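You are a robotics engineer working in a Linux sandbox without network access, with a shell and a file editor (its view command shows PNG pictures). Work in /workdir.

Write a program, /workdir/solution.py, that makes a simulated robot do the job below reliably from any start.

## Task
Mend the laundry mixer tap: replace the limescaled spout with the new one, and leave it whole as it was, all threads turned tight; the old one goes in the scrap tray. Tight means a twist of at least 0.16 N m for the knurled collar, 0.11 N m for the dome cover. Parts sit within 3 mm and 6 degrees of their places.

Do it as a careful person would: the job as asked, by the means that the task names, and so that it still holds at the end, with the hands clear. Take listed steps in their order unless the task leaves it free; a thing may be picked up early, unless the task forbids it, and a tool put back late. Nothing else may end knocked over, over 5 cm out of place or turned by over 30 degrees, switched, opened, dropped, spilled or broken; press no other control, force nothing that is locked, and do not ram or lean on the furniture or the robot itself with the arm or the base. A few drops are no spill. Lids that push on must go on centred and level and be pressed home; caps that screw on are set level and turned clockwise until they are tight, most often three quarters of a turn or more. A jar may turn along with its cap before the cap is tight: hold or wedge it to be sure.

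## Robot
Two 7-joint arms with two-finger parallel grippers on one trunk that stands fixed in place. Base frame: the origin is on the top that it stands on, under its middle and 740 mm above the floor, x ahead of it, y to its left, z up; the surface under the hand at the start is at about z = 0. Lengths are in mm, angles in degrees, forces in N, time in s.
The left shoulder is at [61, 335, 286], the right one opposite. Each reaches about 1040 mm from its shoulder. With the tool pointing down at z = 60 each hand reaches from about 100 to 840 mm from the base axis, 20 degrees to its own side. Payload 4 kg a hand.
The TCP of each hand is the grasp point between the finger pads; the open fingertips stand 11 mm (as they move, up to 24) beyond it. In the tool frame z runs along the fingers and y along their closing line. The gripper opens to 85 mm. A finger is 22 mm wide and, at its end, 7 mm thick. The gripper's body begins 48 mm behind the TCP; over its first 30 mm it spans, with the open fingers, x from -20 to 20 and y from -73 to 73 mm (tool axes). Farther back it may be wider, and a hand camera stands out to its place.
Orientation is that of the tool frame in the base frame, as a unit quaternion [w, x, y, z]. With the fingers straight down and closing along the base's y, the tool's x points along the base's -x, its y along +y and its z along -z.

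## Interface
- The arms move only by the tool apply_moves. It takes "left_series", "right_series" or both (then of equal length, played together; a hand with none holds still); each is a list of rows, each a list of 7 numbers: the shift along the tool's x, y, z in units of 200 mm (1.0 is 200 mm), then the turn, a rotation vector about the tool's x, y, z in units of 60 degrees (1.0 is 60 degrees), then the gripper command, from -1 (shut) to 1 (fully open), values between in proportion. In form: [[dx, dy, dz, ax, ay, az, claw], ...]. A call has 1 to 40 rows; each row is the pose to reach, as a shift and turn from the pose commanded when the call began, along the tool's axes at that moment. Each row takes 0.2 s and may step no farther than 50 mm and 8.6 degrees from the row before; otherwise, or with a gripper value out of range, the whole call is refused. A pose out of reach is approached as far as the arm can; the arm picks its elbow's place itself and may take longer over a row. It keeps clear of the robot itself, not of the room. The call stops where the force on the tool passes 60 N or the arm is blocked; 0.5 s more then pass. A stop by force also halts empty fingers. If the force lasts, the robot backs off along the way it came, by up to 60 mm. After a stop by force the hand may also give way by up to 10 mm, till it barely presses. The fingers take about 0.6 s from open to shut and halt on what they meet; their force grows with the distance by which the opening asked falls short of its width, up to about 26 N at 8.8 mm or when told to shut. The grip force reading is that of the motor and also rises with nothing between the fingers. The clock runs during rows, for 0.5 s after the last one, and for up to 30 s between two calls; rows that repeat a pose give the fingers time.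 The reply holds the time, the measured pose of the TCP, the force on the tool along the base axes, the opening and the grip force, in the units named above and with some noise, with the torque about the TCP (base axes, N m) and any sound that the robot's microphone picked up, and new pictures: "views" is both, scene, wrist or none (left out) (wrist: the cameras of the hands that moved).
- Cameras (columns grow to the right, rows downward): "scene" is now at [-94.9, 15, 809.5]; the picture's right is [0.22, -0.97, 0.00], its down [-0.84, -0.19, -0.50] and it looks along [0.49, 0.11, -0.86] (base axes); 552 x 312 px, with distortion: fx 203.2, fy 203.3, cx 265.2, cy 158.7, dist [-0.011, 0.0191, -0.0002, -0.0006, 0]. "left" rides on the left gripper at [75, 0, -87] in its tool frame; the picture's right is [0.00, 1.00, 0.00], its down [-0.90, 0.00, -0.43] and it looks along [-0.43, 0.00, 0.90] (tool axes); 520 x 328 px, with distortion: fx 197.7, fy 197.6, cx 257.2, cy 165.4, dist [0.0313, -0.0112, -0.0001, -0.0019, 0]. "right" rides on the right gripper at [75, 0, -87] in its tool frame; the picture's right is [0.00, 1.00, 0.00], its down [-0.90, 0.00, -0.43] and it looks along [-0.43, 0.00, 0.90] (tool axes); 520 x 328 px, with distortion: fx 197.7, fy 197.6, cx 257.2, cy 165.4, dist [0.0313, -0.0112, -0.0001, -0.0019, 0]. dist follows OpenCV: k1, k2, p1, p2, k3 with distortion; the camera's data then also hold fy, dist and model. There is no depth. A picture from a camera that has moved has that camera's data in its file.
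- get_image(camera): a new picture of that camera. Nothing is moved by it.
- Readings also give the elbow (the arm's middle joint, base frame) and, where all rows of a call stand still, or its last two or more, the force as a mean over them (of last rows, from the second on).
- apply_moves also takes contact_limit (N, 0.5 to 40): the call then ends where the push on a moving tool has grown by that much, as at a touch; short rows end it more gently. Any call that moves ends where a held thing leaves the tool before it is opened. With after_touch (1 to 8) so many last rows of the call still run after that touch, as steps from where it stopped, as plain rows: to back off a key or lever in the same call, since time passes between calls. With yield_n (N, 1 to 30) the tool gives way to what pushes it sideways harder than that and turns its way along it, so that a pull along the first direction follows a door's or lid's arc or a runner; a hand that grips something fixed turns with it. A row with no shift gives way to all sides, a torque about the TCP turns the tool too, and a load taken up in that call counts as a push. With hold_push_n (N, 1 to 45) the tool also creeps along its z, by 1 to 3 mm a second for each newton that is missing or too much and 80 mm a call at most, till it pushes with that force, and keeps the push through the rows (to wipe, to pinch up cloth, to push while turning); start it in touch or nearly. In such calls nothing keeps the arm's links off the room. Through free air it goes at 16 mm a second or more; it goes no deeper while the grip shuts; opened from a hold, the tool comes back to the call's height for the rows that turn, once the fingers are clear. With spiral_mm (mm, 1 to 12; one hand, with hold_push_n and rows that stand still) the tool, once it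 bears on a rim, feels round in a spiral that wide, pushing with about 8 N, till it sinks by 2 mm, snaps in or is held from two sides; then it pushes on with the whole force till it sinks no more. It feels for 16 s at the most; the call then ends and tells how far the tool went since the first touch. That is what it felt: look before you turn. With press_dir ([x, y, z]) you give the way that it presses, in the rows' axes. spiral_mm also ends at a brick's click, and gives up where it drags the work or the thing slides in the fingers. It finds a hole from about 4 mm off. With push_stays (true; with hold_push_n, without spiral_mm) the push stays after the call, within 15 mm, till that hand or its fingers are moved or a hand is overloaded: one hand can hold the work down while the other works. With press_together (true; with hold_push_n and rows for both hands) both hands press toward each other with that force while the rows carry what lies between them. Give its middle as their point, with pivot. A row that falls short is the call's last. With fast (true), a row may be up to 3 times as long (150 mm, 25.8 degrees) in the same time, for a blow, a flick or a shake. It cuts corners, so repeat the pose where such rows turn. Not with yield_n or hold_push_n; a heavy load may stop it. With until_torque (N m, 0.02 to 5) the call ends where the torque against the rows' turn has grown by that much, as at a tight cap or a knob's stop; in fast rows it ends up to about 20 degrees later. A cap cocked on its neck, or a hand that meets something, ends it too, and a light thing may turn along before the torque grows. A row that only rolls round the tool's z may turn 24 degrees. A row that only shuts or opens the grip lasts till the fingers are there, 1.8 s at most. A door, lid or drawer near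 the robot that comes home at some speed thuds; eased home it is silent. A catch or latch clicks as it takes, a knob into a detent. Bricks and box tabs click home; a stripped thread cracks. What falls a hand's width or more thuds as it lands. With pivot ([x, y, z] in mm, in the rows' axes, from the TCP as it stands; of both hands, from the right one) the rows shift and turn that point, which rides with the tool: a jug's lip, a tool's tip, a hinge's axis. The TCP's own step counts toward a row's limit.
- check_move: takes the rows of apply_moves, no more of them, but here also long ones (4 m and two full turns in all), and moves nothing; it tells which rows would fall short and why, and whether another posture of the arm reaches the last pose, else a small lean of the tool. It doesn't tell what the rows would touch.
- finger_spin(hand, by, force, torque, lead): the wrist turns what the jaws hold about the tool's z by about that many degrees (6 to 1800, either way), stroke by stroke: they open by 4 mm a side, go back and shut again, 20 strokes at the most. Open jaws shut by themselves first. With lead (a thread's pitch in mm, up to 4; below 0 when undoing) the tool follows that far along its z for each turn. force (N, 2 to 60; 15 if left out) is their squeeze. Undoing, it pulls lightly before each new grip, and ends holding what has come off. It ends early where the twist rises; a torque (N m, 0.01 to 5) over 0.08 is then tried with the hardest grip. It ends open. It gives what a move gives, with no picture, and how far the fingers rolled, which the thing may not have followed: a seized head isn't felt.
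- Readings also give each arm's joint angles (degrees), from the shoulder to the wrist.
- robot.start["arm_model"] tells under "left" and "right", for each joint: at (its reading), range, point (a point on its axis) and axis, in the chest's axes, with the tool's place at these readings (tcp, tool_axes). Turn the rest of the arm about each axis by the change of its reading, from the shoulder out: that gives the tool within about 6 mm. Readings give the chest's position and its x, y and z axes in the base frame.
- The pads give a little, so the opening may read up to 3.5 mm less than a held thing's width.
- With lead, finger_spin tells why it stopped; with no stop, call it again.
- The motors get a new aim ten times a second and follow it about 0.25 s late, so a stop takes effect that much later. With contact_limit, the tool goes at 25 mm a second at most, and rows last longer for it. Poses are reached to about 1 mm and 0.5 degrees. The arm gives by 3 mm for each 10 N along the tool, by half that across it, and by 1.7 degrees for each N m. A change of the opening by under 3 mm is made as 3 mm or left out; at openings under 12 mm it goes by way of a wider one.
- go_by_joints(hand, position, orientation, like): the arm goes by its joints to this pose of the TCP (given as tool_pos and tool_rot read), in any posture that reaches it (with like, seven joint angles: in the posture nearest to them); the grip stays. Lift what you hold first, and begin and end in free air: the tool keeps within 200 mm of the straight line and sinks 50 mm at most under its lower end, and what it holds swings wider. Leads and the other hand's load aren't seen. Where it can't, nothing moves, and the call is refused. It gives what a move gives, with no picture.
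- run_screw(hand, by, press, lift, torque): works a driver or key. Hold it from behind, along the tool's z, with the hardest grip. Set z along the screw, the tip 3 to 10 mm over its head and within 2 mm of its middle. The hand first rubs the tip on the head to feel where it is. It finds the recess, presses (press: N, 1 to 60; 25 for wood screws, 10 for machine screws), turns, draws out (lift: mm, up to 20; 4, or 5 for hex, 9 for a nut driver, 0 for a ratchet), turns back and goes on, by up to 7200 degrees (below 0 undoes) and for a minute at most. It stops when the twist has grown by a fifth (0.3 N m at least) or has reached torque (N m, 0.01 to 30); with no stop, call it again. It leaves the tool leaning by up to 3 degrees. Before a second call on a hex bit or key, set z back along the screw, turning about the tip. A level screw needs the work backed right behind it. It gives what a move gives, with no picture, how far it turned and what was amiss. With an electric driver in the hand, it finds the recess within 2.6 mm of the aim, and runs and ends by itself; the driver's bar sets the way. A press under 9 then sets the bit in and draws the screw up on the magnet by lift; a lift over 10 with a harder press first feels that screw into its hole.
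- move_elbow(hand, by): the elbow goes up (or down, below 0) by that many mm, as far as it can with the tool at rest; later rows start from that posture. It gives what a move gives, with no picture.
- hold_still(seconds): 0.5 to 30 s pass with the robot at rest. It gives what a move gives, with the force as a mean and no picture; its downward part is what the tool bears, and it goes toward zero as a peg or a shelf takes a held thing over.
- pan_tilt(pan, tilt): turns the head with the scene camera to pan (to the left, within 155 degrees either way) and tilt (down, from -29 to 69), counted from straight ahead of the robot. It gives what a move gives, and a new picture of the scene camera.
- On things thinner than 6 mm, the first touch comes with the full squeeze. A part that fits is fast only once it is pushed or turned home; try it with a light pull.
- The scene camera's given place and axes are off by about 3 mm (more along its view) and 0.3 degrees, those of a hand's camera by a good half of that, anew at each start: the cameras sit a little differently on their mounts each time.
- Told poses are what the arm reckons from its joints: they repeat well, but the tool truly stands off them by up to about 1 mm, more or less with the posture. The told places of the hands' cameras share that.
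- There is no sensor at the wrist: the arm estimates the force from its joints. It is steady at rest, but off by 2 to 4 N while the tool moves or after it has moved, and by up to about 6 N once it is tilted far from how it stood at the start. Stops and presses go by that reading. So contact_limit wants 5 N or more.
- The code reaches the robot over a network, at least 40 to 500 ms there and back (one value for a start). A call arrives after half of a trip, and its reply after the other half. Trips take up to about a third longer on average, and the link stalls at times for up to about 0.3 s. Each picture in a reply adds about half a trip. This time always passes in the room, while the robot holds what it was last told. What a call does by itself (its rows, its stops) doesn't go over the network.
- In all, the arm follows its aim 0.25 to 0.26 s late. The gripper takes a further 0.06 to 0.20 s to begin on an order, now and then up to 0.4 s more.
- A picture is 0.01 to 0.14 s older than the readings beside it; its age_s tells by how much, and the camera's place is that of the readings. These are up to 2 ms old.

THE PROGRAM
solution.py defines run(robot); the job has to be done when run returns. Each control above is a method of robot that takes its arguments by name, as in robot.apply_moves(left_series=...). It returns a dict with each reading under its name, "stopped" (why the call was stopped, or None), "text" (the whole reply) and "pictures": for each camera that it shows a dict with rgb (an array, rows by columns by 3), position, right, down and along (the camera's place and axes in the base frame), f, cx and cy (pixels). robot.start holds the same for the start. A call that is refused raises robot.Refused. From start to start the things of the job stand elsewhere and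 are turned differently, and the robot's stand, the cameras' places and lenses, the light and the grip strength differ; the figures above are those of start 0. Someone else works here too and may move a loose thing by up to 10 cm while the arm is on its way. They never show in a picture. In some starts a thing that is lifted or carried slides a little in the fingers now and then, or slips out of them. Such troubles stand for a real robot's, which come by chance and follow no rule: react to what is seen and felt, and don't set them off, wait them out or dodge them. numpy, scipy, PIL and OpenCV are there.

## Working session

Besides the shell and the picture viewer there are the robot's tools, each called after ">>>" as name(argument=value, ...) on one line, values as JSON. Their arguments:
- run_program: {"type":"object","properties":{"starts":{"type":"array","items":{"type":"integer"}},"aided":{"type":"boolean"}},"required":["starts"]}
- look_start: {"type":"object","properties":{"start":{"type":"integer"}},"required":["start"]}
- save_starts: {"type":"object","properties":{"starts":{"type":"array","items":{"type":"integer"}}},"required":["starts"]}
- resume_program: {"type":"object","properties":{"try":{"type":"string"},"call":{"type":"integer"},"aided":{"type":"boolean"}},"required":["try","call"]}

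Start 0 reads:
t: 0.0
left_tool_pos: [342.9, 155.0, 423.4]
left_tool_rot: [0.001, -0.001, 1.0, 0.0]
left_ft_force: [0.0, 0.0, 0.0]
left_moment: [0.0, 0.0, 0.0]
left_opening: 85.2
left_gripper_force: 0.2
left_joint angles: [13.7, 3.2, -19.2, 82.1, 1.1, 94.7, 147.2]
left_elbow: [82.0, 330.1, 705.9]
right_tool_pos: [353.4, -131.1, 394.6]
right_tool_rot: [0.004, 0.0, 1.0, 0.002]
right_ft_force: [0.0, 0.0, 0.0]
right_moment: [0.0, 0.0, 0.0]
right_opening: 85.2
right_gripper_force: 0.1
right_joint angles: [10.3, 6.5, -27.2, 84.2, 3.1, 89.5, 142.6]
right_elbow: [104.9, -328.1, 704.0]
chest position: [0.0, 0.2, 285.8]
chest axes: [[1.0, 0.0, 0.0], [0.0, 1.0, 0.0], [0.0, 0.0, 1.0]]
head pan, tilt: [13.0, 59.8]
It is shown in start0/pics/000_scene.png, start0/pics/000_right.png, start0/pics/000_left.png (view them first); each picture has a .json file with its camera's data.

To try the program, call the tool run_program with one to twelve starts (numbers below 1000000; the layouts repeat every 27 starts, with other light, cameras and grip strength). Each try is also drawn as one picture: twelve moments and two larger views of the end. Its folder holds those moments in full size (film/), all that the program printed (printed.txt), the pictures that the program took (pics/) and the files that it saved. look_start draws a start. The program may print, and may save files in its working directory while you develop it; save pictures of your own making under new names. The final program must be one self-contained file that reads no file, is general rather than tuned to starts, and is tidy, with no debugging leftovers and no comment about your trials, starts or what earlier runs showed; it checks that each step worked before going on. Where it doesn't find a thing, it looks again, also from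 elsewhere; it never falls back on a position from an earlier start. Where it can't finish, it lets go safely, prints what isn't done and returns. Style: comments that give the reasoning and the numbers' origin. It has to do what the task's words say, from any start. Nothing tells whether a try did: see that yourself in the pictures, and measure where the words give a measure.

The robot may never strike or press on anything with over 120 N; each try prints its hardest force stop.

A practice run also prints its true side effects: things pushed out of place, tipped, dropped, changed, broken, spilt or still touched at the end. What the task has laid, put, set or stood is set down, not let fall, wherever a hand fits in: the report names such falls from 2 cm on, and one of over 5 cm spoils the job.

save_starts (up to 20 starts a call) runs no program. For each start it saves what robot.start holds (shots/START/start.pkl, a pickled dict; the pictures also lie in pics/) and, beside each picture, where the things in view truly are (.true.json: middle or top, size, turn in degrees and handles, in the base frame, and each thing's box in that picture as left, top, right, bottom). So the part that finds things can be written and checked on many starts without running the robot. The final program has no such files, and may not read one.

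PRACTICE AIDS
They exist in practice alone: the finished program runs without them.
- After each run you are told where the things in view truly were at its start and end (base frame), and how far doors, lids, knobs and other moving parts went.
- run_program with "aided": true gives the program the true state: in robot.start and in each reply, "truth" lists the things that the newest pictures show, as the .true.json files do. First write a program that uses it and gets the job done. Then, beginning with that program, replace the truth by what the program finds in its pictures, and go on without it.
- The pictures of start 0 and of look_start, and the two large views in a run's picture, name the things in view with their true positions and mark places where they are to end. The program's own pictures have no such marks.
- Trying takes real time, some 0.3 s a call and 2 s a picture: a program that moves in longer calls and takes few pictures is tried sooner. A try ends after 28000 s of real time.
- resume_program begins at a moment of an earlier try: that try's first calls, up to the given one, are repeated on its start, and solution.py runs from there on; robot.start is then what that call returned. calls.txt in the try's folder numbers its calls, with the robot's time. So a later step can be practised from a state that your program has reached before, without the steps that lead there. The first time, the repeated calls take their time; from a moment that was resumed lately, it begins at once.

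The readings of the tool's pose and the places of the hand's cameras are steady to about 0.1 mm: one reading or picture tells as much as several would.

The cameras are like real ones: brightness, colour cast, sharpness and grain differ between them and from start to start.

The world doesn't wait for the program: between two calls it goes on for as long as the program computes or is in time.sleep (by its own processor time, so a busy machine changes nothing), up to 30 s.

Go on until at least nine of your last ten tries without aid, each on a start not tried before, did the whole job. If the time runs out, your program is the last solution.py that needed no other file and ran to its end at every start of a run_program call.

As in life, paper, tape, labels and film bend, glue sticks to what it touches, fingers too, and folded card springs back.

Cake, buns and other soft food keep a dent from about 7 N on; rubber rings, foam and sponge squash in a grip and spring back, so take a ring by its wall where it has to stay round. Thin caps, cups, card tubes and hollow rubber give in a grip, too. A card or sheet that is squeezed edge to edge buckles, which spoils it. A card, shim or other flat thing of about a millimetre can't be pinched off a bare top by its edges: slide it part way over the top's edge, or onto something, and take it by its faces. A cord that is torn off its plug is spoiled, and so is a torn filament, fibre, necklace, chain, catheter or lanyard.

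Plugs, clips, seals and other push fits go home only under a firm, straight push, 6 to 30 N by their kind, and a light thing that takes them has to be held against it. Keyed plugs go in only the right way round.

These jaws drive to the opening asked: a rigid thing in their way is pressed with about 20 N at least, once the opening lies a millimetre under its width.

```bash
cd /workdir; ls -laR . | head -50; cat start0/pics/*.json; nproc; python3 -V; python3 -c "import cv2, scipy, numpy; print(cv2.__version__, scipy.__version__, numpy.__version__)"
```

```text
.:
total 16
drwxr-xr-x  4 agent agent 4096 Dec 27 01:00 .
drwxr-xr-x 22 root  root  4096 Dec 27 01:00 ..
drwxr-xr-x  2 agent agent 4096 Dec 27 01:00 pics
drwxr-xr-x  3 agent agent 4096 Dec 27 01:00 start0

./pics:
total 8
drwxr-xr-x 2 agent agent 4096 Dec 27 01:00 .
drwxr-xr-x 4 agent agent 4096 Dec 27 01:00 ..

./start0:
total 12
drwxr-xr-x 3 agent agent 4096 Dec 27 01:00 .
drwxr-xr-x 4 agent agent 4096 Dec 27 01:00 ..
drwxr-xr-x 2 agent agent 4096 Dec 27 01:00 pics

./start0/pics:
total 724
drwxr-xr-x 2 agent agent   4096 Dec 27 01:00 .
drwxr-xr-x 3 agent agent   4096 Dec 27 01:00 ..
-rw-r--r-- 1 agent agent    267 Jan  1  1970 000_left.json
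-rw-r--r-- 1 agent agent 251261 Jan  1  1970 000_left.png
-rw-r--r-- 1 agent agent    273 Jan  1  1970 000_right.json
-rw-r--r-- 1 agent agent 203018 Jan  1  1970 000_right.png
-rw-r--r-- 1 agent agent    273 Jan  1  1970 000_scene.json
-rw-r--r-- 1 agent agent 260487 Jan  1  1970 000_scene.png
{"position": [267.3, 154.8, 510.4], "right": [-0.0009, 1.0, -0.0003], "down": [0.9014, 0.001, 0.433], "along": [0.433, 0.0, -0.9014], "f": 197.7, "cx": 257.2, "cy": 165.4, "fy": 197.6, "dist": [0.0313, -0.0112, -0.0001, -0.0019, 0], "model": "radial", "age_s": 0.045}{"position": [278.3, -130.9, 481.0], "right": [0.0005, 1.0, 0.0034], "down": [0.8994, -0.0019, 0.4372], "along": [0.4372, 0.0029, -0.8994], "f": 197.7, "cx": 257.2, "cy": 165.4, "fy": 197.6, "dist": [0.0313, -0.0112, -0.0001, -0.0019, 0], "model": "radial", "age_s": 0.023}{"position": [-94.9, 15.0, 809.5], "right": [0.2245, -0.9745, 0.0], "down": [-0.8424, -0.1941, -0.5027], "along": [0.4899, 0.1129, -0.8644], "f": 203.2, "cx": 265.2, "cy": 158.7, "fy": 203.3, "dist": [-0.011, 0.0191, -0.0002, -0.0006, 0], "model": "radial", "age_s": 0.038}2
Python 3.13.15
4.12.0 1.16.1 2.3.5
```

View /workdir/start0/pics/000_scene.png

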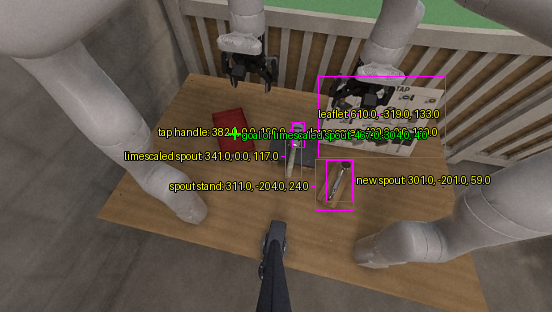

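View /workdir/start0/pics/000_right.png

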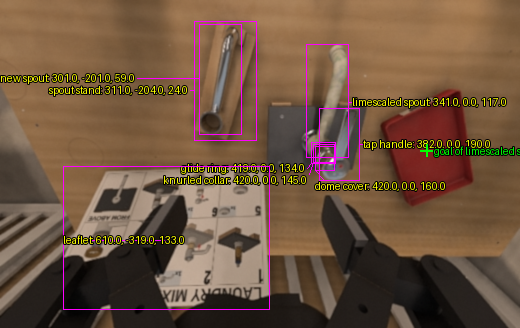

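View /workdir/start0/pics/000_left.png

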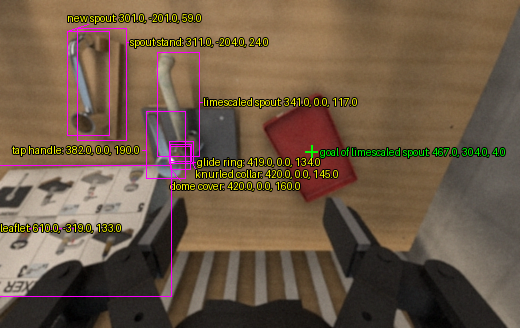

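>>> save_starts(starts=[0,1,2,3,4,5,6,7,8,9,10,11,12,13,14,15,16,17,18,19])

```text
shots/0: start.pkl, pics/000_scene.true.json, pics/000_right.true.json, pics/000_left.true.json
shots/1: start.pkl, pics/000_scene.true.json, pics/000_right.true.json, pics/000_left.true.json
shots/2: start.pkl, pics/000_scene.true.json, pics/000_right.true.json, pics/000_left.true.json
shots/3: start.pkl, pics/000_scene.true.json, pics/000_right.true.json, pics/000_left.true.json
shots/4: start.pkl, pics/000_scene.true.json, pics/000_right.true.json, pics/000_left.true.json
shots/5: start.pkl, pics/000_scene.true.json, pics/000_right.true.json, pics/000_left.true.json
shots/6: start.pkl, pics/000_scene.true.json, pics/000_right.true.json, pics/000_left.true.json
shots/7: start.pkl, pics/000_scene.true.json, pics/000_right.true.json, pics/000_left.true.json
shots/8: start.pkl, pics/000_scene.true.json, pics/000_right.true.json, pics/000_left.true.json
shots/9: start.pkl, pics/000_scene.true.json, pics/000_right.true.json, pics/000_left.true.json
shots/10: start.pkl, pics/000_scene.true.json, pics/000_right.true.json, pics/000_left.true.json
shots/11: start.pkl, pics/000_scene.true.json, pics/000_right.true.json, pics/000_left.true.json
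shots/12: start.pkl, pics/000_scene.true.json, pics/000_right.true.json, pics/000_left.true.json
shots/13: start.pkl, pics/000_scene.true.json, pics/000_right.true.json, pics/000_left.true.json
shots/14: start.pkl, pics/000_scene.true.json, pics/000_right.true.json, pics/000_left.true.json
shots/15: start.pkl, pics/000_scene.true.json, pics/000_right.true.json, pics/000_left.true.json
shots/16: start.pkl, pics/000_scene.true.json, pics/000_right.true.json, pics/000_left.true.json
shots/17: start.pkl, pics/000_scene.true.json, pics/000_right.true.json, pics/000_left.true.json
shots/18: start.pkl, pics/000_scene.true.json, pics/000_right.true.json, pics/000_left.true.json
shots/19: start.pkl, pics/000_scene.true.json, pics/000_right.true.json, pics/000_left.true.json
```

```bash
cd /workdir; ls shots/0 shots/0/pics; cat shots/0/pics/000_right.true.json; echo; python3 -c "
import pickle
s=pickle.load(open('shots/0/start.pkl','rb'))
for k,v in s.items():
    if k=='pictures':
        for c,p in v.items(): print(c,{a:(b if a!='rgb' else b.shape) for a,b in p.items()})
    else: print(k,repr(v))
"
```

```text
shots/0:
pics
start.pkl

shots/0/pics:
000_left.json
000_left.png
000_left.true.json
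000_right.json
000_right.png
000_right.true.json
000_scene.json
000_scene.png
000_scene.true.json
{"time_s": 0.0, "things": [{"name": "new spout", "centre": [301.0, -201.0, 59.0], "size": [48.0, 204.0, 77.0], "yaw": -109.0, "tilt": 0, "foot_top_z": [20.0, 97.0], "box": [199, 24, 241, 134]}, {"name": "glide ring", "centre": [419.0, 0.0, 134.0], "size": [50.0, 50.0, 8.0], "yaw": -90.0, "tilt": 1, "foot_top_z": [130.0, 139.0], "box": [311, 142, 335, 163]}, {"name": "knurled collar", "centre": [420.0, 0.0, 145.0], "size": [48.0, 48.0, 12.0], "yaw": -90.0, "tilt": 0, "foot_top_z": [139.0, 151.0], "box": [313, 144, 334, 162]}, {"name": "dome cover", "centre": [420.0, 0.0, 160.0], "size": [48.0, 48.0, 18.0], "yaw": -90.0, "tilt": 0, "foot_top_z": [151.0, 169.0], "box": [315, 146, 334, 170]}, {"name": "tap handle", "centre": [382.0, 0.0, 190.0], "size": [45.0, 121.0, 40.0], "yaw": -90.0, "tilt": 0, "foot_top_z": [171.0, 210.0], "box": [319, 108, 359, 180]}, {"name": "limescaled spout", "centre": [341.0, 0.0, 117.0], "size": [48.0, 204.0, 77.0], "yaw": -90.0, "tilt": 1, "foot_top_z": [77.0, 158.0], "box": [306, 44, 348, 157]}, {"name": "mixer scrap", "top": [467.0, 304.0, 4.0], "size": [154.0, 264.0], "yaw": -59.0}, {"name": "spout stand", "centre": [311.0, -204.0, 24.0], "size": [80.0, 225.0, 48.0], "yaw": -109.0, "tilt": 0, "foot_top_z": [0.0, 48.0], "box": [194, 21, 256, 140]}, {"name": "leaflet", "centre": [610.0, -319.0, 133.0], "size": [420.0, 193.0, 265.0], "yaw": -88.0, "tilt": 0, "foot_top_z": [0.0, 265.0], "box": [63, 166, 269, 309]}]}
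stopped None
text 't: 0.0\nleft_tool_pos: [342.9, 155.0, 423.4]\nleft_tool_rot: [0.001, -0.001, 1.0, 0.0]\nleft_ft_force: [0.0, 0.0, 0.0]\nleft_moment: [0.0, 0.0, 0.0]\nleft_opening: 85.2\nleft_gripper_force: 0.2\nleft_joint angles: [13.7, 3.2, -19.2, 82.1, 1.1, 94.7, 147.2]\nleft_elbow: [82.0, 330.1, 705.9]\nright_tool_pos: [353.4, -131.1, 394.6]\nright_tool_rot: [0.004, 0.0, 1.0, 0.002]\nright_ft_force: [0.0, 0.0, 0.0]\nright_moment: [0.0, 0.0, 0.0]\nright_opening: 85.2\nright_gripper_force: 0.1\nright_joint angles: [10.3, 6.5, -27.2, 84.2, 3.1, 89.5, 142.6]\nright_elbow: [104.9, -328.1, 704.0]\nchest position: [0.0, 0.2, 285.8]\nchest axes: [[1.0, 0.0, 0.0], [0.0, 1.0, 0.0], [0.0, 0.0, 1.0]]\nhead pan, tilt: [13.0, 59.8]'
t 0.0
left_tool_pos [342.9, 155.0, 423.4]
left_tool_rot [0.001, -0.001, 1.0, 0.0]
left_ft_force [0.0, 0.0, 0.0]
left_moment [0.0, 0.0, 0.0]
left_opening 85.2
left_gripper_force 0.2
left_joint angles [13.7, 3.2, -19.2, 82.1, 1.1, 94.7, 147.2]
left_elbow [82.0, 330.1, 705.9]
right_tool_pos [353.4, -131.1, 394.6]
right_tool_rot [0.004, 0.0, 1.0, 0.002]
right_ft_force [0.0, 0.0, 0.0]
right_moment [0.0, 0.0, 0.0]
right_opening 85.2
right_gripper_force 0.1
right_joint angles [10.3, 6.5, -27.2, 84.2, 3.1, 89.5, 142.6]
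right_elbow [104.9, -328.1, 704.0]
chest position [0.0, 0.2, 285.8]
chest axes [[1.0, 0.0, 0.0], [0.0, 1.0, 0.0], [0.0, 0.0, 1.0]]
head pan, tilt [13.0, 59.8]
scene {'position': array([-94.9,  15. , 809.5]), 'right': array([ 0.2245, -0.9745,  0.    ]), 'down': array([-0.8424, -0.1941, -0.5027]), 'along': array([ 0.4899,  0.1129, -0.8644]), 'f': 203.2, 'cx': 265.2, 'cy': 158.7, 'fy': 203.3, 'dist': array([-0.011 ,  0.0191, -0.0002, -0.0006,  0.    ]), 'model': 'radial', 'age_s': 0.038, 'rgb': (312, 552, 3)}
right {'position': array([ 278.3, -130.9,  481. ]), 'right': array([5.0e-04, 1.0e+00, 3.4e-03]), 'down': array([ 0.8994, -0.0019,  0.4372]), 'along': array([ 0.4372,  0.0029, -0.8994]), 'f': 197.7, 'cx': 257.2, 'cy': 165.4, 'fy': 197.6, 'dist': array([ 0.0313, -0.0112, -0.0001, -0.0019,  0.    ]), 'model': 'radial', 'age_s': 0.023, 'rgb': (328, 520, 3)}
left {'position': array([267.3, 154.8, 510.4]), 'right': array([-9.e-04,  1.e+00, -3.e-04]), 'down': array([0.9014, 0.001 , 0.433 ]), 'along': array([ 0.433 ,  0.    , -0.9014]), 'f': 197.7, 'cx': 257.2, 'cy': 165.4, 'fy': 197.6, 'dist': array([ 0.0313, -0.0112, -0.0001, -0.0019,  0.    ]), 'model': 'radial', 'age_s': 0.045, 'rgb': (328, 520, 3)}
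arm_model {'left': {'at': [13.71, 3.23, -19.19, 82.08, 1.09, 94.74, 147.16], 'range': [[-175.0, 175.0], [-126.0, 126.0], [-175.0, 175.0], [2.0, 145.0], [-175.0, 175.0], [-117.0, 117.0], [-175.0, 175.0]], 'point': [[60.0, 330.0, -128.3], [61.3, 335.2, 0.0], [74.3, 338.6, 210.1], [82.3, 330.5, 420.2], [253.5, 212.7, 438.1], [342.1, 155.4, 447.0], [342.4, 155.1, 279.6]], 'axis': [[0.0, 0.0, -1.0], [0.2369, 0.9715, 0.0], [0.0547, -0.0133, 0.9984], [0.5426, 0.8398, -0.0185], [0.8377, -0.5395, 0.0849], [0.5414, 0.8408, 0.0005], [0.0022, -0.0008, -1.0]], 'slides': [False, False, False, False, False, False, False], 'tcp': [342.7, 155.0, 137.5], 'tool_axes': [[-1.0, -0.0011, -0.0022], [-0.0011, 1.0, -0.0008], [0.0022, -0.0008, -1.0]]}, 'right': {'at': [10.26, 6.53, -27.22, 84.22, 3.1, 89.54, 142.63], 'range': [[-175.0, 175.0], [-126.0, 126.0], [-175.0, 175.0], [2.0, 145.0], [-175.0, 175.0], [-117.0, 117.0], [-175.0, 175.0]], 'point': [[60.0, -330.0, -128.3], [61.0, -335.3, 0.0], [85.6, -337.3, 209.0], [105.3, -328.0, 418.4], [267.2, -196.5, 418.6], [351.3, -132.1, 418.5], [352.4, -131.5, 251.1]], 'axis': [[0.0, 0.0, 1.0], [-0.1782, 0.984, 0.0], [-0.1119, -0.0203, -0.9935], [-0.6056, 0.7941, 0.052], [-0.7951, -0.6065, 0.0006], [-0.6065, 0.7951, -0.002], [-0.0072, -0.0029, 1.0]], 'slides': [False, False, False, False, False, False, False], 'tcp': [353.4, -131.1, 109.1], 'tool_axes': [[-1.0, 0.0006, -0.0072], [0.0006, 1.0, 0.0029], [0.0072, 0.0029, -1.0]]}}
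```

>>> save_starts(starts=[20,21,22,23,24,25,26,27,28,29,30,31,32,33,34,35,36,37,38,39])

```text
shots/20: start.pkl, pics/000_scene.true.json, pics/000_right.true.json, pics/000_left.true.json
shots/21: start.pkl, pics/000_scene.true.json, pics/000_right.true.json, pics/000_left.true.json
shots/22: start.pkl, pics/000_scene.true.json, pics/000_right.true.json, pics/000_left.true.json
shots/23: start.pkl, pics/000_scene.true.json, pics/000_right.true.json, pics/000_left.true.json
shots/24: start.pkl, pics/000_scene.true.json, pics/000_right.true.json, pics/000_left.true.json
shots/25: start.pkl, pics/000_scene.true.json, pics/000_right.true.json, pics/000_left.true.json
shots/26: start.pkl, pics/000_scene.true.json, pics/000_right.true.json, pics/000_left.true.json
shots/27: start.pkl, pics/000_scene.true.json, pics/000_right.true.json, pics/000_left.true.json
shots/28: start.pkl, pics/000_scene.true.json, pics/000_right.true.json, pics/000_left.true.json
shots/29: start.pkl, pics/000_scene.true.json, pics/000_right.true.json, pics/000_left.true.json
shots/30: start.pkl, pics/000_scene.true.json, pics/000_right.true.json, pics/000_left.true.json
shots/31: start.pkl, pics/000_scene.true.json, pics/000_right.true.json, pics/000_left.true.json
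shots/32: start.pkl, pics/000_scene.true.json, pics/000_right.true.json, pics/000_left.true.json
shots/33: start.pkl, pics/000_scene.true.json, pics/000_right.true.json, pics/000_left.true.json
shots/34: start.pkl, pics/000_scene.true.json, pics/000_right.true.json, pics/000_left.true.json
shots/35: start.pkl, pics/000_scene.true.json, pics/000_right.true.json, pics/000_left.true.json
shots/36: start.pkl, pics/000_scene.true.json, pics/000_right.true.json, pics/000_left.true.json
shots/37: start.pkl, pics/000_scene.true.json, pics/000_right.true.json, pics/000_left.true.json
shots/38: start.pkl, pics/000_scene.true.json, pics/000_right.true.json, pics/000_left.true.json
shots/39: start.pkl, pics/000_scene.true.json, pics/000_right.true.json, pics/000_left.true.json
```

```bash
cd /workdir; mkdir -p tools view; cat > tools/truth.py <<'E'
import json,glob,pickle
def truth(s):
    d={}
    for c in ('scene','left','right'):
        for t in json.load(open(f'/workdir/shots/{s}/pics/000_{c}.true.json'))['things']:
            d[t['name']]=t
    return d
def start(s): return pickle.load(open(f'/workdir/shots/{s}/start.pkl','rb'))
E
python3 -c "
import sys; sys.path.insert(0,'tools')
from truth import *
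for s in range(40):
    d=truth(s); st=start(s)
    print(s, ' | '.join(f\"{n[:6]} {[int(x) for x in t.get('centre',t.get('top'))]} {t['yaw']:.0f}\" for n,t in sorted(d.items()) if n not in('glide ring','knurled collar','spout stand')))
names={}
for s in range(40):
    for n,t in truth(s).items(): names.setdefault(n,set()).add(tuple(t['size']))
for n in names: print(n,names[n])
"
```

```text
0 dome c [420, 0, 160] -90 | leafle [610, -319, 133] -88 | limesc [341, 0, 117] -90 | mixer  [467, 304, 4] -59 | new sp [301, -201, 59] -109 | tap ha [382, 0, 190] -90
1 dome c [370, 50, 160] -90 | leafle [616, -220, 133] -98 | limesc [291, 50, 117] -90 | mixer  [319, 386, 4] -110 | new sp [327, -179, 59] -123 | scrap  [319, 386, 14] -110 | tap ha [332, 50, 190] -90
2 dome c [420, -50, 160] -90 | limesc [341, -50, 117] -90 | mixer  [337, 257, 4] -106 | new sp [276, -236, 59] -116 | scrap  [337, 257, 14] -106 | tap ha [382, -50, 190] -90
3 dome c [420, -50, 160] -90 | limesc [341, -50, 117] -90 | mixer  [272, 163, 4] -72 | new sp [371, -235, 59] -97 | scrap  [272, 163, 14] -72 | tap ha [382, -50, 190] -90
4 dome c [420, -50, 160] -90 | limesc [341, -50, 117] -90 | mixer  [274, 266, 4] -101 | new sp [411, -256, 59] -121 | scrap  [274, 266, 14] -101 | tap ha [382, -50, 190] -90
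5 dome c [270, -100, 160] -90 | limesc [191, -100, 117] -90 | mixer  [268, 165, 4] -97 | new sp [290, -263, 59] -79 | scrap  [268, 165, 14] -97 | tap ha [232, -100, 190] -90
6 dome c [420, -50, 160] -90 | leafle [678, -353, 133] -96 | limesc [341, -50, 117] -90 | mixer  [475, 285, 4] -68 | new sp [304, -239, 59] -98 | tap ha [382, -50, 190] -90
7 dome c [320, 0, 160] -90 | leafle [590, -247, 133] -89 | limesc [241, 0, 117] -90 | mixer  [355, 260, 4] -79 | new sp [346, -219, 59] -119 | scrap  [355, 260, 14] -79 | tap ha [282, 0, 190] -90
8 dome c [420, -50, 160] -90 | limesc [341, -50, 117] -90 | mixer  [514, 207, 4] -91 | new sp [257, -271, 59] -69 | tap ha [382, -50, 190] -90
9 dome c [420, -50, 160] -90 | limesc [341, -50, 117] -90 | mixer  [287, 184, 4] -93 | new sp [456, -264, 59] -88 | scrap  [287, 184, 14] -93 | tap ha [382, -50, 190] -90
10 dome c [304, 120, 160] 45 | limesc [360, 65, 117] 45 | mixer  [211, -211, 4] 25 | new sp [559, 226, 59] 8 | tap ha [331, 93, 190] 45
11 dome c [420, -50, 160] -90 | limesc [341, -50, 117] -90 | mixer  [366, 188, 4] -62 | new sp [436, -227, 59] -101 | scrap  [366, 188, 14] -62 | tap ha [382, -50, 190] -90
12 dome c [370, -50, 160] -90 | limesc [291, -50, 117] -90 | mixer  [459, 174, 4] -122 | new sp [298, -245, 59] -120 | scrap  [459, 174, 14] -122 | tap ha [332, -50, 190] -90
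13 dome c [370, 0, 160] -90 | limesc [291, 0, 117] -90 | mixer  [318, 281, 4] -97 | new sp [273, -266, 59] -61 | tap ha [332, 0, 190] -90
14 dome c [370, 0, 160] -90 | leafle [641, -210, 133] -81 | limesc [291, 0, 117] -90 | mixer  [296, 319, 4] -72 | new sp [320, -278, 59] -59 | scrap  [296, 319, 14] -72 | tap ha [332, 0, 190] -90
15 dome c [270, 50, 160] -90 | leafle [485, -173, 133] -87 | limesc [191, 50, 117] -90 | mixer  [306, 315, 4] -117 | new sp [222, -115, 59] -89 | tap ha [232, 50, 190] -90
16 dome c [420, -50, 160] -90 | limesc [341, -50, 117] -90 | mixer  [328, 240, 4] -96 | new sp [298, -248, 59] -110 | scrap  [328, 240, 14] -96 | tap ha [382, -50, 190] -90
17 dome c [370, -150, 160] -90 | leafle [559, -488, 133] -84 | limesc [291, -150, 117] -90 | mixer  [216, 121, 4] -103 | new sp [227, -397, 59] -80 | tap ha [332, -150, 190] -90
18 dome c [320, 50, 160] -90 | leafle [520, -219, 133] -107 | limesc [241, 50, 117] -90 | mixer  [308, 365, 4] -114 | new sp [223, -171, 59] -86 | tap ha [282, 50, 190] -90
19 dome c [370, -100, 160] -90 | limesc [291, -100, 117] -90 | mixer  [264, 123, 4] -77 | new sp [344, -291, 59] -89 | scrap  [264, 123, 14] -77 | tap ha [332, -100, 190] -90
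20 dome c [320, -50, 160] -90 | limesc [241, -50, 117] -90 | mixer  [339, 237, 4] -72 | new sp [336, -310, 59] -71 | scrap  [339, 237, 14] -72 | tap ha [282, -50, 190] -90
21 dome c [420, -50, 160] -90 | limesc [341, -50, 117] -90 | mixer  [512, 244, 4] -82 | new sp [239, -275, 59] -72 | scrap  [512, 244, 14] -82 | tap ha [382, -50, 190] -90
22 dome c [370, -100, 160] -90 | limesc [291, -100, 117] -90 | mixer  [241, 127, 4] -104 | new sp [406, -376, 59] -83 | tap ha [332, -100, 190] -90
23 dome c [420, -50, 160] -90 | limesc [341, -50, 117] -90 | mixer  [505, 261, 4] -97 | new sp [295, -303, 59] -67 | tap ha [382, -50, 190] -90
24 dome c [420, 50, 160] -90 | leafle [673, -157, 133] -93 | limesc [341, 50, 117] -90 | mixer  [292, 286, 4] -106 | new sp [246, -183, 59] -95 | scrap  [292, 286, 14] -106 | tap ha [382, 50, 190] -90
25 dome c [420, -50, 160] -90 | limesc [341, -50, 117] -90 | mixer  [290, 193, 4] -99 | new sp [333, -261, 59] -78 | tap ha [382, -50, 190] -90
26 dome c [420, -100, 160] -90 | limesc [341, -100, 117] -90 | mixer  [369, 132, 4] -61 | new sp [273, -356, 59] -87 | scrap  [369, 132, 14] -61 | tap ha [382, -100, 190] -90
27 dome c [420, 0, 160] -90 | limesc [341, 0, 117] -90 | mixer  [467, 304, 4] -59 | new sp [301, -201, 59] -109 | tap ha [382, 0, 190] -90
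28 dome c [370, 50, 160] -90 | leafle [616, -220, 133] -98 | limesc [291, 50, 117] -90 | mixer  [319, 386, 4] -110 | new sp [327, -179, 59] -123 | tap ha [332, 50, 190] -90
29 dome c [420, -50, 160] -90 | limesc [341, -50, 117] -90 | mixer  [337, 257, 4] -106 | new sp [276, -236, 59] -116 | tap ha [382, -50, 190] -90
30 dome c [420, -50, 160] -90 | limesc [341, -50, 117] -90 | mixer  [272, 163, 4] -72 | new sp [371, -235, 59] -97 | scrap  [272, 163, 14] -72 | tap ha [382, -50, 190] -90
31 dome c [420, -50, 160] -90 | limesc [341, -50, 117] -90 | mixer  [274, 266, 4] -101 | new sp [411, -256, 59] -121 | scrap  [274, 266, 14] -101 | tap ha [382, -50, 190] -90
32 dome c [270, -100, 160] -90 | limesc [191, -100, 117] -90 | mixer  [268, 165, 4] -97 | new sp [290, -263, 59] -79 | scrap  [268, 165, 14] -97 | tap ha [232, -100, 190] -90
33 dome c [420, -50, 160] -90 | limesc [341, -50, 117] -90 | mixer  [476, 285, 4] -68 | new sp [304, -239, 59] -98 | scrap  [476, 285, 14] -68 | tap ha [382, -50, 190] -90
34 dome c [320, 0, 160] -90 | leafle [590, -247, 133] -89 | limesc [241, 0, 117] -90 | mixer  [355, 260, 4] -79 | new sp [346, -219, 59] -119 | scrap  [355, 260, 14] -79 | tap ha [282, 0, 190] -90
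35 dome c [420, -50, 160] -90 | limesc [341, -50, 117] -90 | mixer  [514, 207, 4] -91 | new sp [257, -271, 59] -69 | scrap  [514, 207, 14] -91 | tap ha [382, -50, 190] -90
36 dome c [420, -50, 160] -90 | limesc [341, -50, 117] -90 | mixer  [287, 184, 4] -93 | new sp [456, -264, 59] -88 | scrap  [287, 184, 14] -93 | tap ha [382, -50, 190] -90
37 dome c [304, 120, 160] 45 | limesc [360, 65, 117] 45 | mixer  [211, -211, 4] 25 | new sp [559, 226, 59] 8 | scrap  [211, -211, 14] 25 | tap ha [331, 93, 190] 45
38 dome c [420, -50, 160] -90 | leafle [700, -364, 133] -84 | limesc [341, -50, 117] -90 | mixer  [366, 188, 4] -62 | new sp [436, -227, 59] -101 | scrap  [366, 188, 14] -62 | tap ha [382, -50, 190] -90
39 dome c [370, -50, 160] -90 | limesc [291, -50, 117] -90 | mixer  [458, 174, 4] -122 | new sp [298, -244, 59] -120 | scrap  [458, 174, 14] -122 | tap ha [332, -50, 190] -90
new spout {(48.0, 204.0, 77.0)}
glide ring {(50.0, 50.0, 8.0)}
knurled collar {(48.0, 48.0, 12.0)}
dome cover {(48.0, 48.0, 18.0)}
tap handle {(45.0, 121.0, 40.0)}
limescaled spout {(48.0, 204.0, 77.0)}
mixer scrap {(154.0, 264.0)}
spout stand {(80.0, 225.0, 48.0)}
leaflet {(420.0, 193.0, 265.0)}
scrap tray {(160.0, 270.0, 28.0)}
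```

```bash
cd /workdir; python3 -c "
import sys; sys.path.insert(0,'tools')
from truth import *
import numpy as np, cv2
for k in range(2):
    ims=[start(s)['pictures']['scene']['rgb'] for s in range(k*12,k*12+12)]
    print([i.shape for i in ims])
    ims=[cv2.resize(i,(552,312)) for i in ims]
    g=np.vstack([np.hstack(ims[r*3:r*3+3]) for r in range(4)])
    cv2.imwrite(f'view/scenes{k}.png',g[:,:,::-1])
"
```

```text
[(312, 552, 3), (312, 552, 3), (312, 552, 3), (312, 552, 3), (312, 552, 3), (312, 552, 3), (312, 552, 3), (312, 552, 3), (312, 552, 3), (312, 552, 3), (312, 552, 3), (312, 552, 3)]
[(312, 552, 3), (312, 552, 3), (312, 552, 3), (312, 552, 3), (312, 552, 3), (312, 552, 3), (312, 552, 3), (312, 552, 3), (312, 552, 3), (312, 552, 3), (312, 552, 3), (312, 552, 3)]
```

View /workdir/view/scenes0.png

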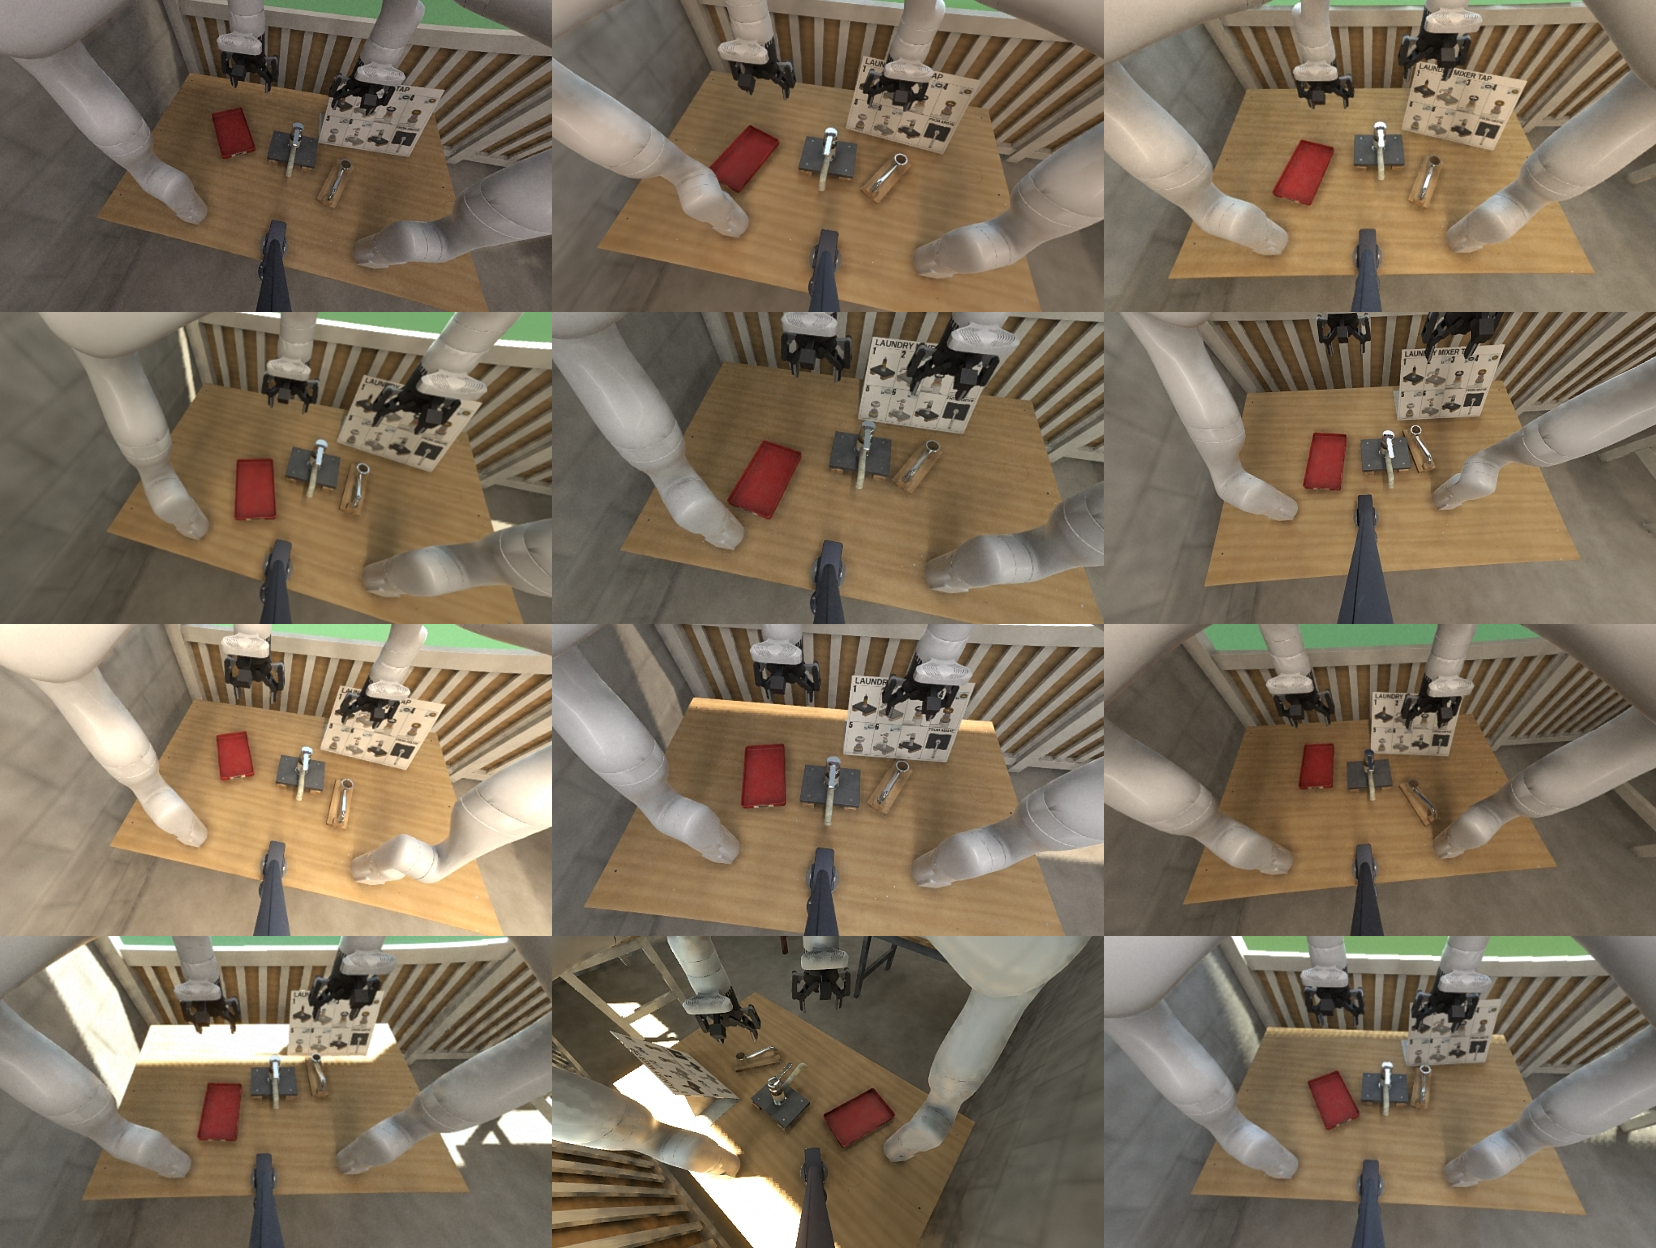

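```bash
cd /workdir; cat > tools/base.py <<'E'
import numpy as np, cv2, pickle, time
from scipy.spatial.transform import Rotation as Rot

def quat_to_R(q):
    return Rot.from_quat([q[1], q[2], q[3], q[0]]).as_matrix()
def R_to_quat(R):
    x, y, z, w = Rot.from_matrix(R).as_quat()
    return [w, x, y, z]
def Rz(a):
    return Rot.from_euler('z', a, degrees=True).as_matrix()
def Rax(ax, a):
    ax = np.asarray(ax, float)
    return Rot.from_rotvec(ax / np.linalg.norm(ax) * np.radians(a)).as_matrix()
DOWN = np.diag([-1.0, 1.0, -1.0])
CAM_P = np.array([75.0, 0, -87.0])
CAM_R = np.array([[0, 1, 0], [-0.9014, 0, -0.433], [-0.433, 0, 0.9014]]).T

def tool_for_cam(pos, along, up=(0, 0, 1)):
    along = np.asarray(along, float); along /= np.linalg.norm(along)
    right = np.cross(along, up); right /= np.linalg.norm(right)
    down = np.cross(along, right)
    Rc = np.column_stack([right, down, along])
    R = Rc @ CAM_R.T
    u, _, vt = np.linalg.svd(R); R = u @ vt
    return np.asarray(pos, float) - R @ CAM_P, R

class Arm:
    def __init__(s, robot, side):
        s.r = robot; s.side = side; s.claw = 1.0
        s.update(robot.start)
    def update(s, rep):
        s.last = rep
        s.p = np.array(rep[s.side + '_tool_pos'], float)
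        s.R = quat_to_R(rep[s.side + '_tool_rot'])
    def rows(s, p, R, step=40, turn=8, claw=None):
        claw = s.claw if claw is None else claw
        d = s.R.T @ (np.asarray(p, float) - s.p)
        rv = np.degrees(Rot.from_matrix(s.R.T @ R).as_rotvec())
        n = max(1, int(np.ceil(max(np.linalg.norm(d) / step, np.linalg.norm(rv) / turn))))
        return [[*(d * k / n / 200), *(rv * k / n / 60), claw] for k in range(1, n + 1)]
    def go(s, p, R=None, step=40, turn=8, claw=None, **kw):
        R = s.R if R is None else R
        if claw is not None: s.claw = claw
        rows = s.rows(p, R, step, turn)
        while len(rows) > 40:
            rep = s.r.apply_moves(**{s.side + '_series': rows[:40]}); s.update(rep)
            rows = s.rows(p, R, step, turn)
        rep = s.r.apply_moves(**{s.side + '_series': rows}, **kw); s.update(rep)
        e = np.linalg.norm(s.p - p); ea = np.degrees(Rot.from_matrix(s.R.T @ R).magnitude())
        print(s.side, 't', rep['t'], 'go', np.round(p, 1), 'err', np.round(s.p - p, 1), round(ea, 1), 'F', rep[s.side + '_ft_force'], 'open', rep[s.side + '_opening'], 'stop', rep['stopped'], 'J', rep[s.side + '_joint angles'])
        return rep
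    def grip(s, w):
        s.claw = float(np.clip(w / 42.5 - 1, -1, 1))
        rep = s.r.apply_moves(**{s.side + '_series': [[0] * 6 + [s.claw]]}); s.update(rep)
        print(s.side, 'grip', w, rep[s.side + '_opening'], rep[s.side + '_gripper_force'], rep[s.side + '_ft_force'])
        return rep
    def pic(s, name):
        rep = s.r.get_image(camera=s.side)
        pic = dict(rep['pictures'][s.side]); pic['truth'] = rep.get('truth'); pic['p'] = s.p; pic['R'] = s.R
        pickle.dump(pic, open(f'{name}.pkl', 'wb'))
        return pic
E
cat > exp1.py <<'E'
def run(robot):
    T = {t['name']: t for t in robot.start['truth']}
    print(T)
    a = Arm(robot, 'right')
    c = np.array([590., -319, 133])
    n = np.array([-0.89, 0, 0.45]); up = np.array([0.45, 0, 0.89])
    p, R = tool_for_cam(c + n * 260 + up * 60, -n - 0.35 * up)
    a.go(p, R); a.pic('leaf_all')
    k = 0
    for v in (75, -40):
        for u in (150, 50, -50, -150)[::1 if v > 0 else -1]:
            tgt = c + up * v + np.array([0, u, 0])
            p, R = tool_for_cam(tgt + n * 130 + up * 10, -n - 0.45 * up)
            a.go(p, R); a.pic(f'leaf_{k}'); k += 1
E
cat tools/base.py exp1.py > solution.py
```

```text
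(no output)
```

>>> run_program(starts=[0], aided=true)

```text
start 0: the program ran to its end; ended at 17 s after 18 calls; force stops 0; side effects: none; picture: runs/003_start0/film.png
truly, at the start (base frame, mm): new spout middle [301.0, -201.0, 59.0], turned -109.0 degrees; glide ring middle [419.0, 0.0, 134.0], turned -90.0 degrees; knurled collar middle [420.0, 0.0, 145.0], turned -90.0 degrees; dome cover middle [420.0, 0.0, 160.0], turned -90.0 degrees; tap handle middle [382.0, 0.0, 190.0], turned -90.0 degrees; limescaled spout middle [341.0, 0.0, 117.0], turned -90.0 degrees; mixer scrap top [467.0, 304.0, 4.0], turned -59.0 degrees; spout stand middle [311.0, -204.0, 24.0], turned -109.0 degrees; leaflet middle [610.0, -319.0, 133.0], turned -88.0 degrees
truly, at the end (base frame, mm): new spout middle [301.0, -201.0, 59.0], turned -109.0 degrees; glide ring middle [419.0, 0.0, 134.0], turned -90.0 degrees; knurled collar middle [420.0, 0.0, 145.0], turned -90.0 degrees; dome cover middle [420.0, 0.0, 160.0], turned -90.0 degrees; tap handle middle [382.0, 0.0, 190.0], turned -90.0 degrees; limescaled spout middle [341.0, 0.0, 117.0], turned -90.0 degrees; mixer scrap top [467.0, 304.0, 4.0], turned -59.0 degrees; leaflet middle [610.0, -319.0, 133.0], turned -88.0 degrees; spout stand middle [311.0, -204.0, 24.0], turned -109.0 degrees
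: 1, 'foot_top_z': [130.0, 139.0]}, 'knurled collar': {'name': 'knurled collar', 'centre': [420.0, 0.0, 145.0], 'size': [48.0, 48.0, 12.0], 'yaw': -90.0, 'tilt': 0, 'foot_top_z': [139.0, 151.0]}, 'dome cover': {'name': 'dome cover', 'centre': [420.0, 0.0, 160.0], 'size': [48.0, 48.0, 18.0], 'yaw': -90.0, 'tilt': 0, 'foot_top_z': [151.0, 169.0]}, 'tap handle': {'name': 'tap handle', 'centre': [382.0, 0.0, 190.0], 'size': [45.0, 121.0, 40.0], 'yaw': -90.0, 'tilt': 0, 'foot_top_z': [171.0, 210.0]}, 'limescaled spout': {'name': 'limescaled spout', 'centre': [341.0, 0.0, 117.0], 'size': [48.0, 204.0, 77.0], 'yaw': -90.0, 'tilt': 1, 'foot_top_z': [77.0, 158.0]}, 'mixer scrap': {'name': 'mixer scrap', 'top': [467.0, 304.0, 4.0], 'size': [154.0, 264.0], 'yaw': -59.0}, 'spout stand': {'name': 'spout stand', 'centre': [311.0, -204.0, 24.0], 'size': [80.0, 225.0, 48.0], 'yaw': -109.0, 'tilt': 0, 'foot_top_z': [0.0, 48.0]}, 'leaflet': {'name': 'leaflet', 'centre': [610.0, -319.0, 133.0], 'size': [420.0, 193.0, 265.0], 'yaw': -88.0, 'tilt': 0, 'foot_top_z': [0.0, 265.0]}}
right t 4.5 go [ 440.9 -319.   202.7] err [-34.   72.2  75.8] 69.5 F [-0.3, 1.4, -0.3] open 85.2 stop None J [-47.9, -1.6, -18.6, 145.4, -83.4, 51.5, 175.4]
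right t 5.7 go [ 559.  -169.   162.1] err [-152.   -77.8  116.4] 69.8 F [-0.2, 1.4, -0.3] open 85.2 stop None J [-47.8, -1.6, -18.6, 145.3, -83.4, 51.5, 175.4]
right t 6.8 go [ 559.  -269.   162.1] err [-152.1   22.2  116.4] 69.8 F [-0.3, 1.5, -0.4] open 85.2 stop None J [-47.8, -1.6, -18.6, 145.3, -83.4, 51.5, 175.4]
right t 9.0 go [ 559.  -369.   162.1] err [-146.3  117.8  114.5] 66.9 F [-0.1, 1.0, -0.5] open 85.2 stop None J [-47.6, -0.6, -18.7, 145.5, -85.6, 50.5, 175.1]
right t 11.4 go [ 559.  -469.   162.1] err [-140.1  209.9  112.3] 64.2 F [-0.7, 3.2, -2.0] open 85.2 stop None J [-77.5, 2.2, -48.1, 145.0, -86.8, 48.8, 175.3]
right t 12.5 go [ 507.2 -469.    59.7] err [-87.7 206.8 212.7] 63.3 F [-0.5, 2.7, -1.8] open 85.2 stop None J [-84.7, 3.8, -55.6, 145.2, -87.4, 47.2, 175.9]
right t 14.0 go [ 507.2 -369.    59.7] err [-85.9 105.1 211.4] 62.7 F [-1.4, 2.8, -1.8] open 85.2 stop None J [-92.5, 6.0, -65.1, 144.7, -87.3, 44.1, 174.9]
right t 15.1 go [ 507.2 -269.    59.7] err [-84.9   4.4 210. ] 62.3 F [-1.3, 1.2, -1.2] open 85.2 stop None J [-96.4, 8.3, -71.1, 144.9, -88.7, 40.7, 175.6]
right t 16.2 go [ 507.2 -169.    59.7] err [-82.9 -95.1 208.9] 61.5 F [-1.2, 1.0, 0.3] open 85.2 stop None J [-95.7, 9.4, -71.8, 145.1, -90.3, 39.0, 176.2]
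```

```bash
cd /workdir; ls runs/003_start0 runs/003_start0/*/ | head -60; cat runs/003_start0/calls.txt | head; cat > exp1.py <<'E'
def run(robot):
    a = Arm(robot, 'right')
    c = np.array([590., -319, 133])
    n = np.array([-0.89, 0, 0.45]); up = np.array([0.45, 0, 0.89])
    p, R = tool_for_cam(c + n * 220 + up * 60, -n - 0.1 * up, (0,0,-1))
    a.go(p, R); a.pic('leaf_all')
    k = 0
    for v in (75, -40):
        for u in (150, 50, -50, -150)[::1 if v > 0 else -1]:
            tgt = c + up * v + np.array([0, u, 0])
            p, R = tool_for_cam(tgt + n * 140 + up * 40, -n - 0.1 * up, (0,0,-1))
            a.go(p, R); a.pic(f'leaf_{k}'); k += 1
E
cat tools/base.py exp1.py > solution.py
```

```text
runs/003_start0:
calls.txt
film
film.png
leaf_0.pkl
leaf_1.pkl
leaf_2.pkl
leaf_3.pkl
leaf_4.pkl
leaf_5.pkl
leaf_6.pkl
leaf_7.pkl
leaf_all.pkl
pics
printed.txt
solution.py

runs/003_start0/film/:
00_0s.png
01_0s.png
02_6s.png
03_6s.png
04_6s.png
05_11s.png
06_11s.png
07_16s.png
08_16s.png
09_16s.png
10_17s.png
11_17s.png

runs/003_start0/pics/:
000_left.json
000_left.png
000_right.json
000_right.png
000_scene.json
000_scene.png
002_right.json
002_right.png
005_right.json
005_right.png
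007_right.json
007_right.png
009_right.json
009_right.png
012_right.json
012_right.png
014_right.json
014_right.png
016_right.json
016_right.png
018_right.json
018_right.png
020_right.json
020_right.png
1 4.5 s apply_moves
2 4.7 s get_image
3 5.7 s apply_moves
4 5.8 s get_image
5 6.8 s apply_moves
6 6.9 s get_image
7 9.0 s apply_moves
8 9.1 s get_image
9 11.4 s apply_moves
10 11.6 s get_image
```

>>> run_program(starts=[0], aided=true)

```text
start 0: the program ran to its end; ended at 15 s after 18 calls; force stops 0; side effects: none; picture: runs/004_start0/film.png
truly, at the start (base frame, mm): new spout middle [301.0, -201.0, 59.0], turned -109.0 degrees; glide ring middle [419.0, 0.0, 134.0], turned -90.0 degrees; knurled collar middle [420.0, 0.0, 145.0], turned -90.0 degrees; dome cover middle [420.0, 0.0, 160.0], turned -90.0 degrees; tap handle middle [382.0, 0.0, 190.0], turned -90.0 degrees; limescaled spout middle [341.0, 0.0, 117.0], turned -90.0 degrees; mixer scrap top [467.0, 304.0, 4.0], turned -59.0 degrees; spout stand middle [311.0, -204.0, 24.0], turned -109.0 degrees; leaflet middle [610.0, -319.0, 133.0], turned -88.0 degrees
truly, at the end (base frame, mm): new spout middle [301.0, -201.0, 59.0], turned -109.0 degrees; glide ring middle [419.0, 0.0, 134.0], turned -90.0 degrees; knurled collar middle [420.0, 0.0, 145.0], turned -90.0 degrees; dome cover middle [420.0, 0.0, 160.0], turned -90.0 degrees; tap handle middle [382.0, 0.0, 190.0], turned -90.0 degrees; limescaled spout middle [341.0, 0.0, 117.0], turned -90.0 degrees; mixer scrap top [467.0, 304.0, 4.0], turned -59.0 degrees; leaflet middle [610.0, -319.0, 133.0], turned -88.0 degrees; spout stand middle [311.0, -204.0, 24.0], turned -109.0 degrees
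right t 2.2 go [ 530.8 -319.   251. ] err [-0.6 -0.4  0.1] 0.3 F [2.0, -0.1, -1.5] open 85.2 stop None J [-9.9, 8.3, -13.3, 118.7, 9.3, 21.8, 169.8]
right t 4.1 go [ 626.7 -169.   263.9] err [ 0.7 -0.1  0.6] 0.3 F [0.7, 0.9, -0.7] open 85.2 stop None J [15.8, 22.6, -8.2, 95.5, 26.4, 35.3, 139.1]
right t 5.6 go [ 626.7 -269.   263.9] err [ 0.5  0.3 -0.1] 0.6 F [0.6, -1.3, -2.0] open 85.2 stop None J [-0.9, 19.4, -12.0, 101.3, 18.1, 28.7, 157.3]
right t 7.3 go [ 626.7 -369.   263.9] err [-0.4 -0.4 -0.2] 0.3 F [1.8, 1.1, -0.9] open 85.2 stop None J [-27.0, 21.2, -28.4, 100.7, 16.6, 29.4, 170.8]
right t 8.9 go [ 626.7 -469.   263.9] err [-0.8 -0.3  1.1] 0.4 F [0.7, 0.7, -1.4] open 85.2 stop None J [-52.0, 29.0, -49.2, 96.4, 27.7, 34.1, 173.4]
right t 10.5 go [ 575.  -469.   161.6] err [-0.3  0.3 -0.1] 0.3 F [0.5, 1.1, -1.6] open 85.2 stop None J [-51.8, 32.0, -42.2, 114.7, 50.0, 13.7, 154.0]
right t 12.0 go [ 575.  -369.   161.6] err [0.5 0.3 0.2] 0.2 F [1.7, 0.4, -2.0] open 85.2 stop None J [-25.5, 25.2, -25.1, 119.1, 54.2, 9.3, 134.0]
right t 13.5 go [ 575.  -269.   161.6] err [-0.2 -0.4 -0.7] 0.3 F [-0.2, 1.5, -0.5] open 85.2 stop None J [1.2, 23.7, -10.9, 119.1, 58.9, 11.2, 114.4]
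right t 15.2 go [ 575.  -169.   161.6] err [ 0.5 -0.2 -0.3] 0.4 F [0.7, -1.0, -0.3] open 85.2 stop None J [17.8, 26.5, -8.8, 113.1, 56.2, 20.0, 105.2]
```

```bash
cd /workdir; python3 -c "
import pickle, numpy as np, cv2
L=lambda n: pickle.load(open(f'runs/004_start0/{n}.pkl','rb'))['rgb'][::-1,::-1,::-1]
cv2.imwrite('view/a.png',cv2.resize(L('leaf_all'),None,fx=3,fy=3,interpolation=cv2.INTER_CUBIC))
g=np.vstack([np.hstack([L('leaf_0'),L('leaf_2')]),np.hstack([L('leaf_7'),L('leaf_5')])])
cv2.imwrite('view/b.png',cv2.resize(g,None,fx=1.8,fy=1.8,interpolation=cv2.INTER_CUBIC))
"
```

```text
(no output)
```

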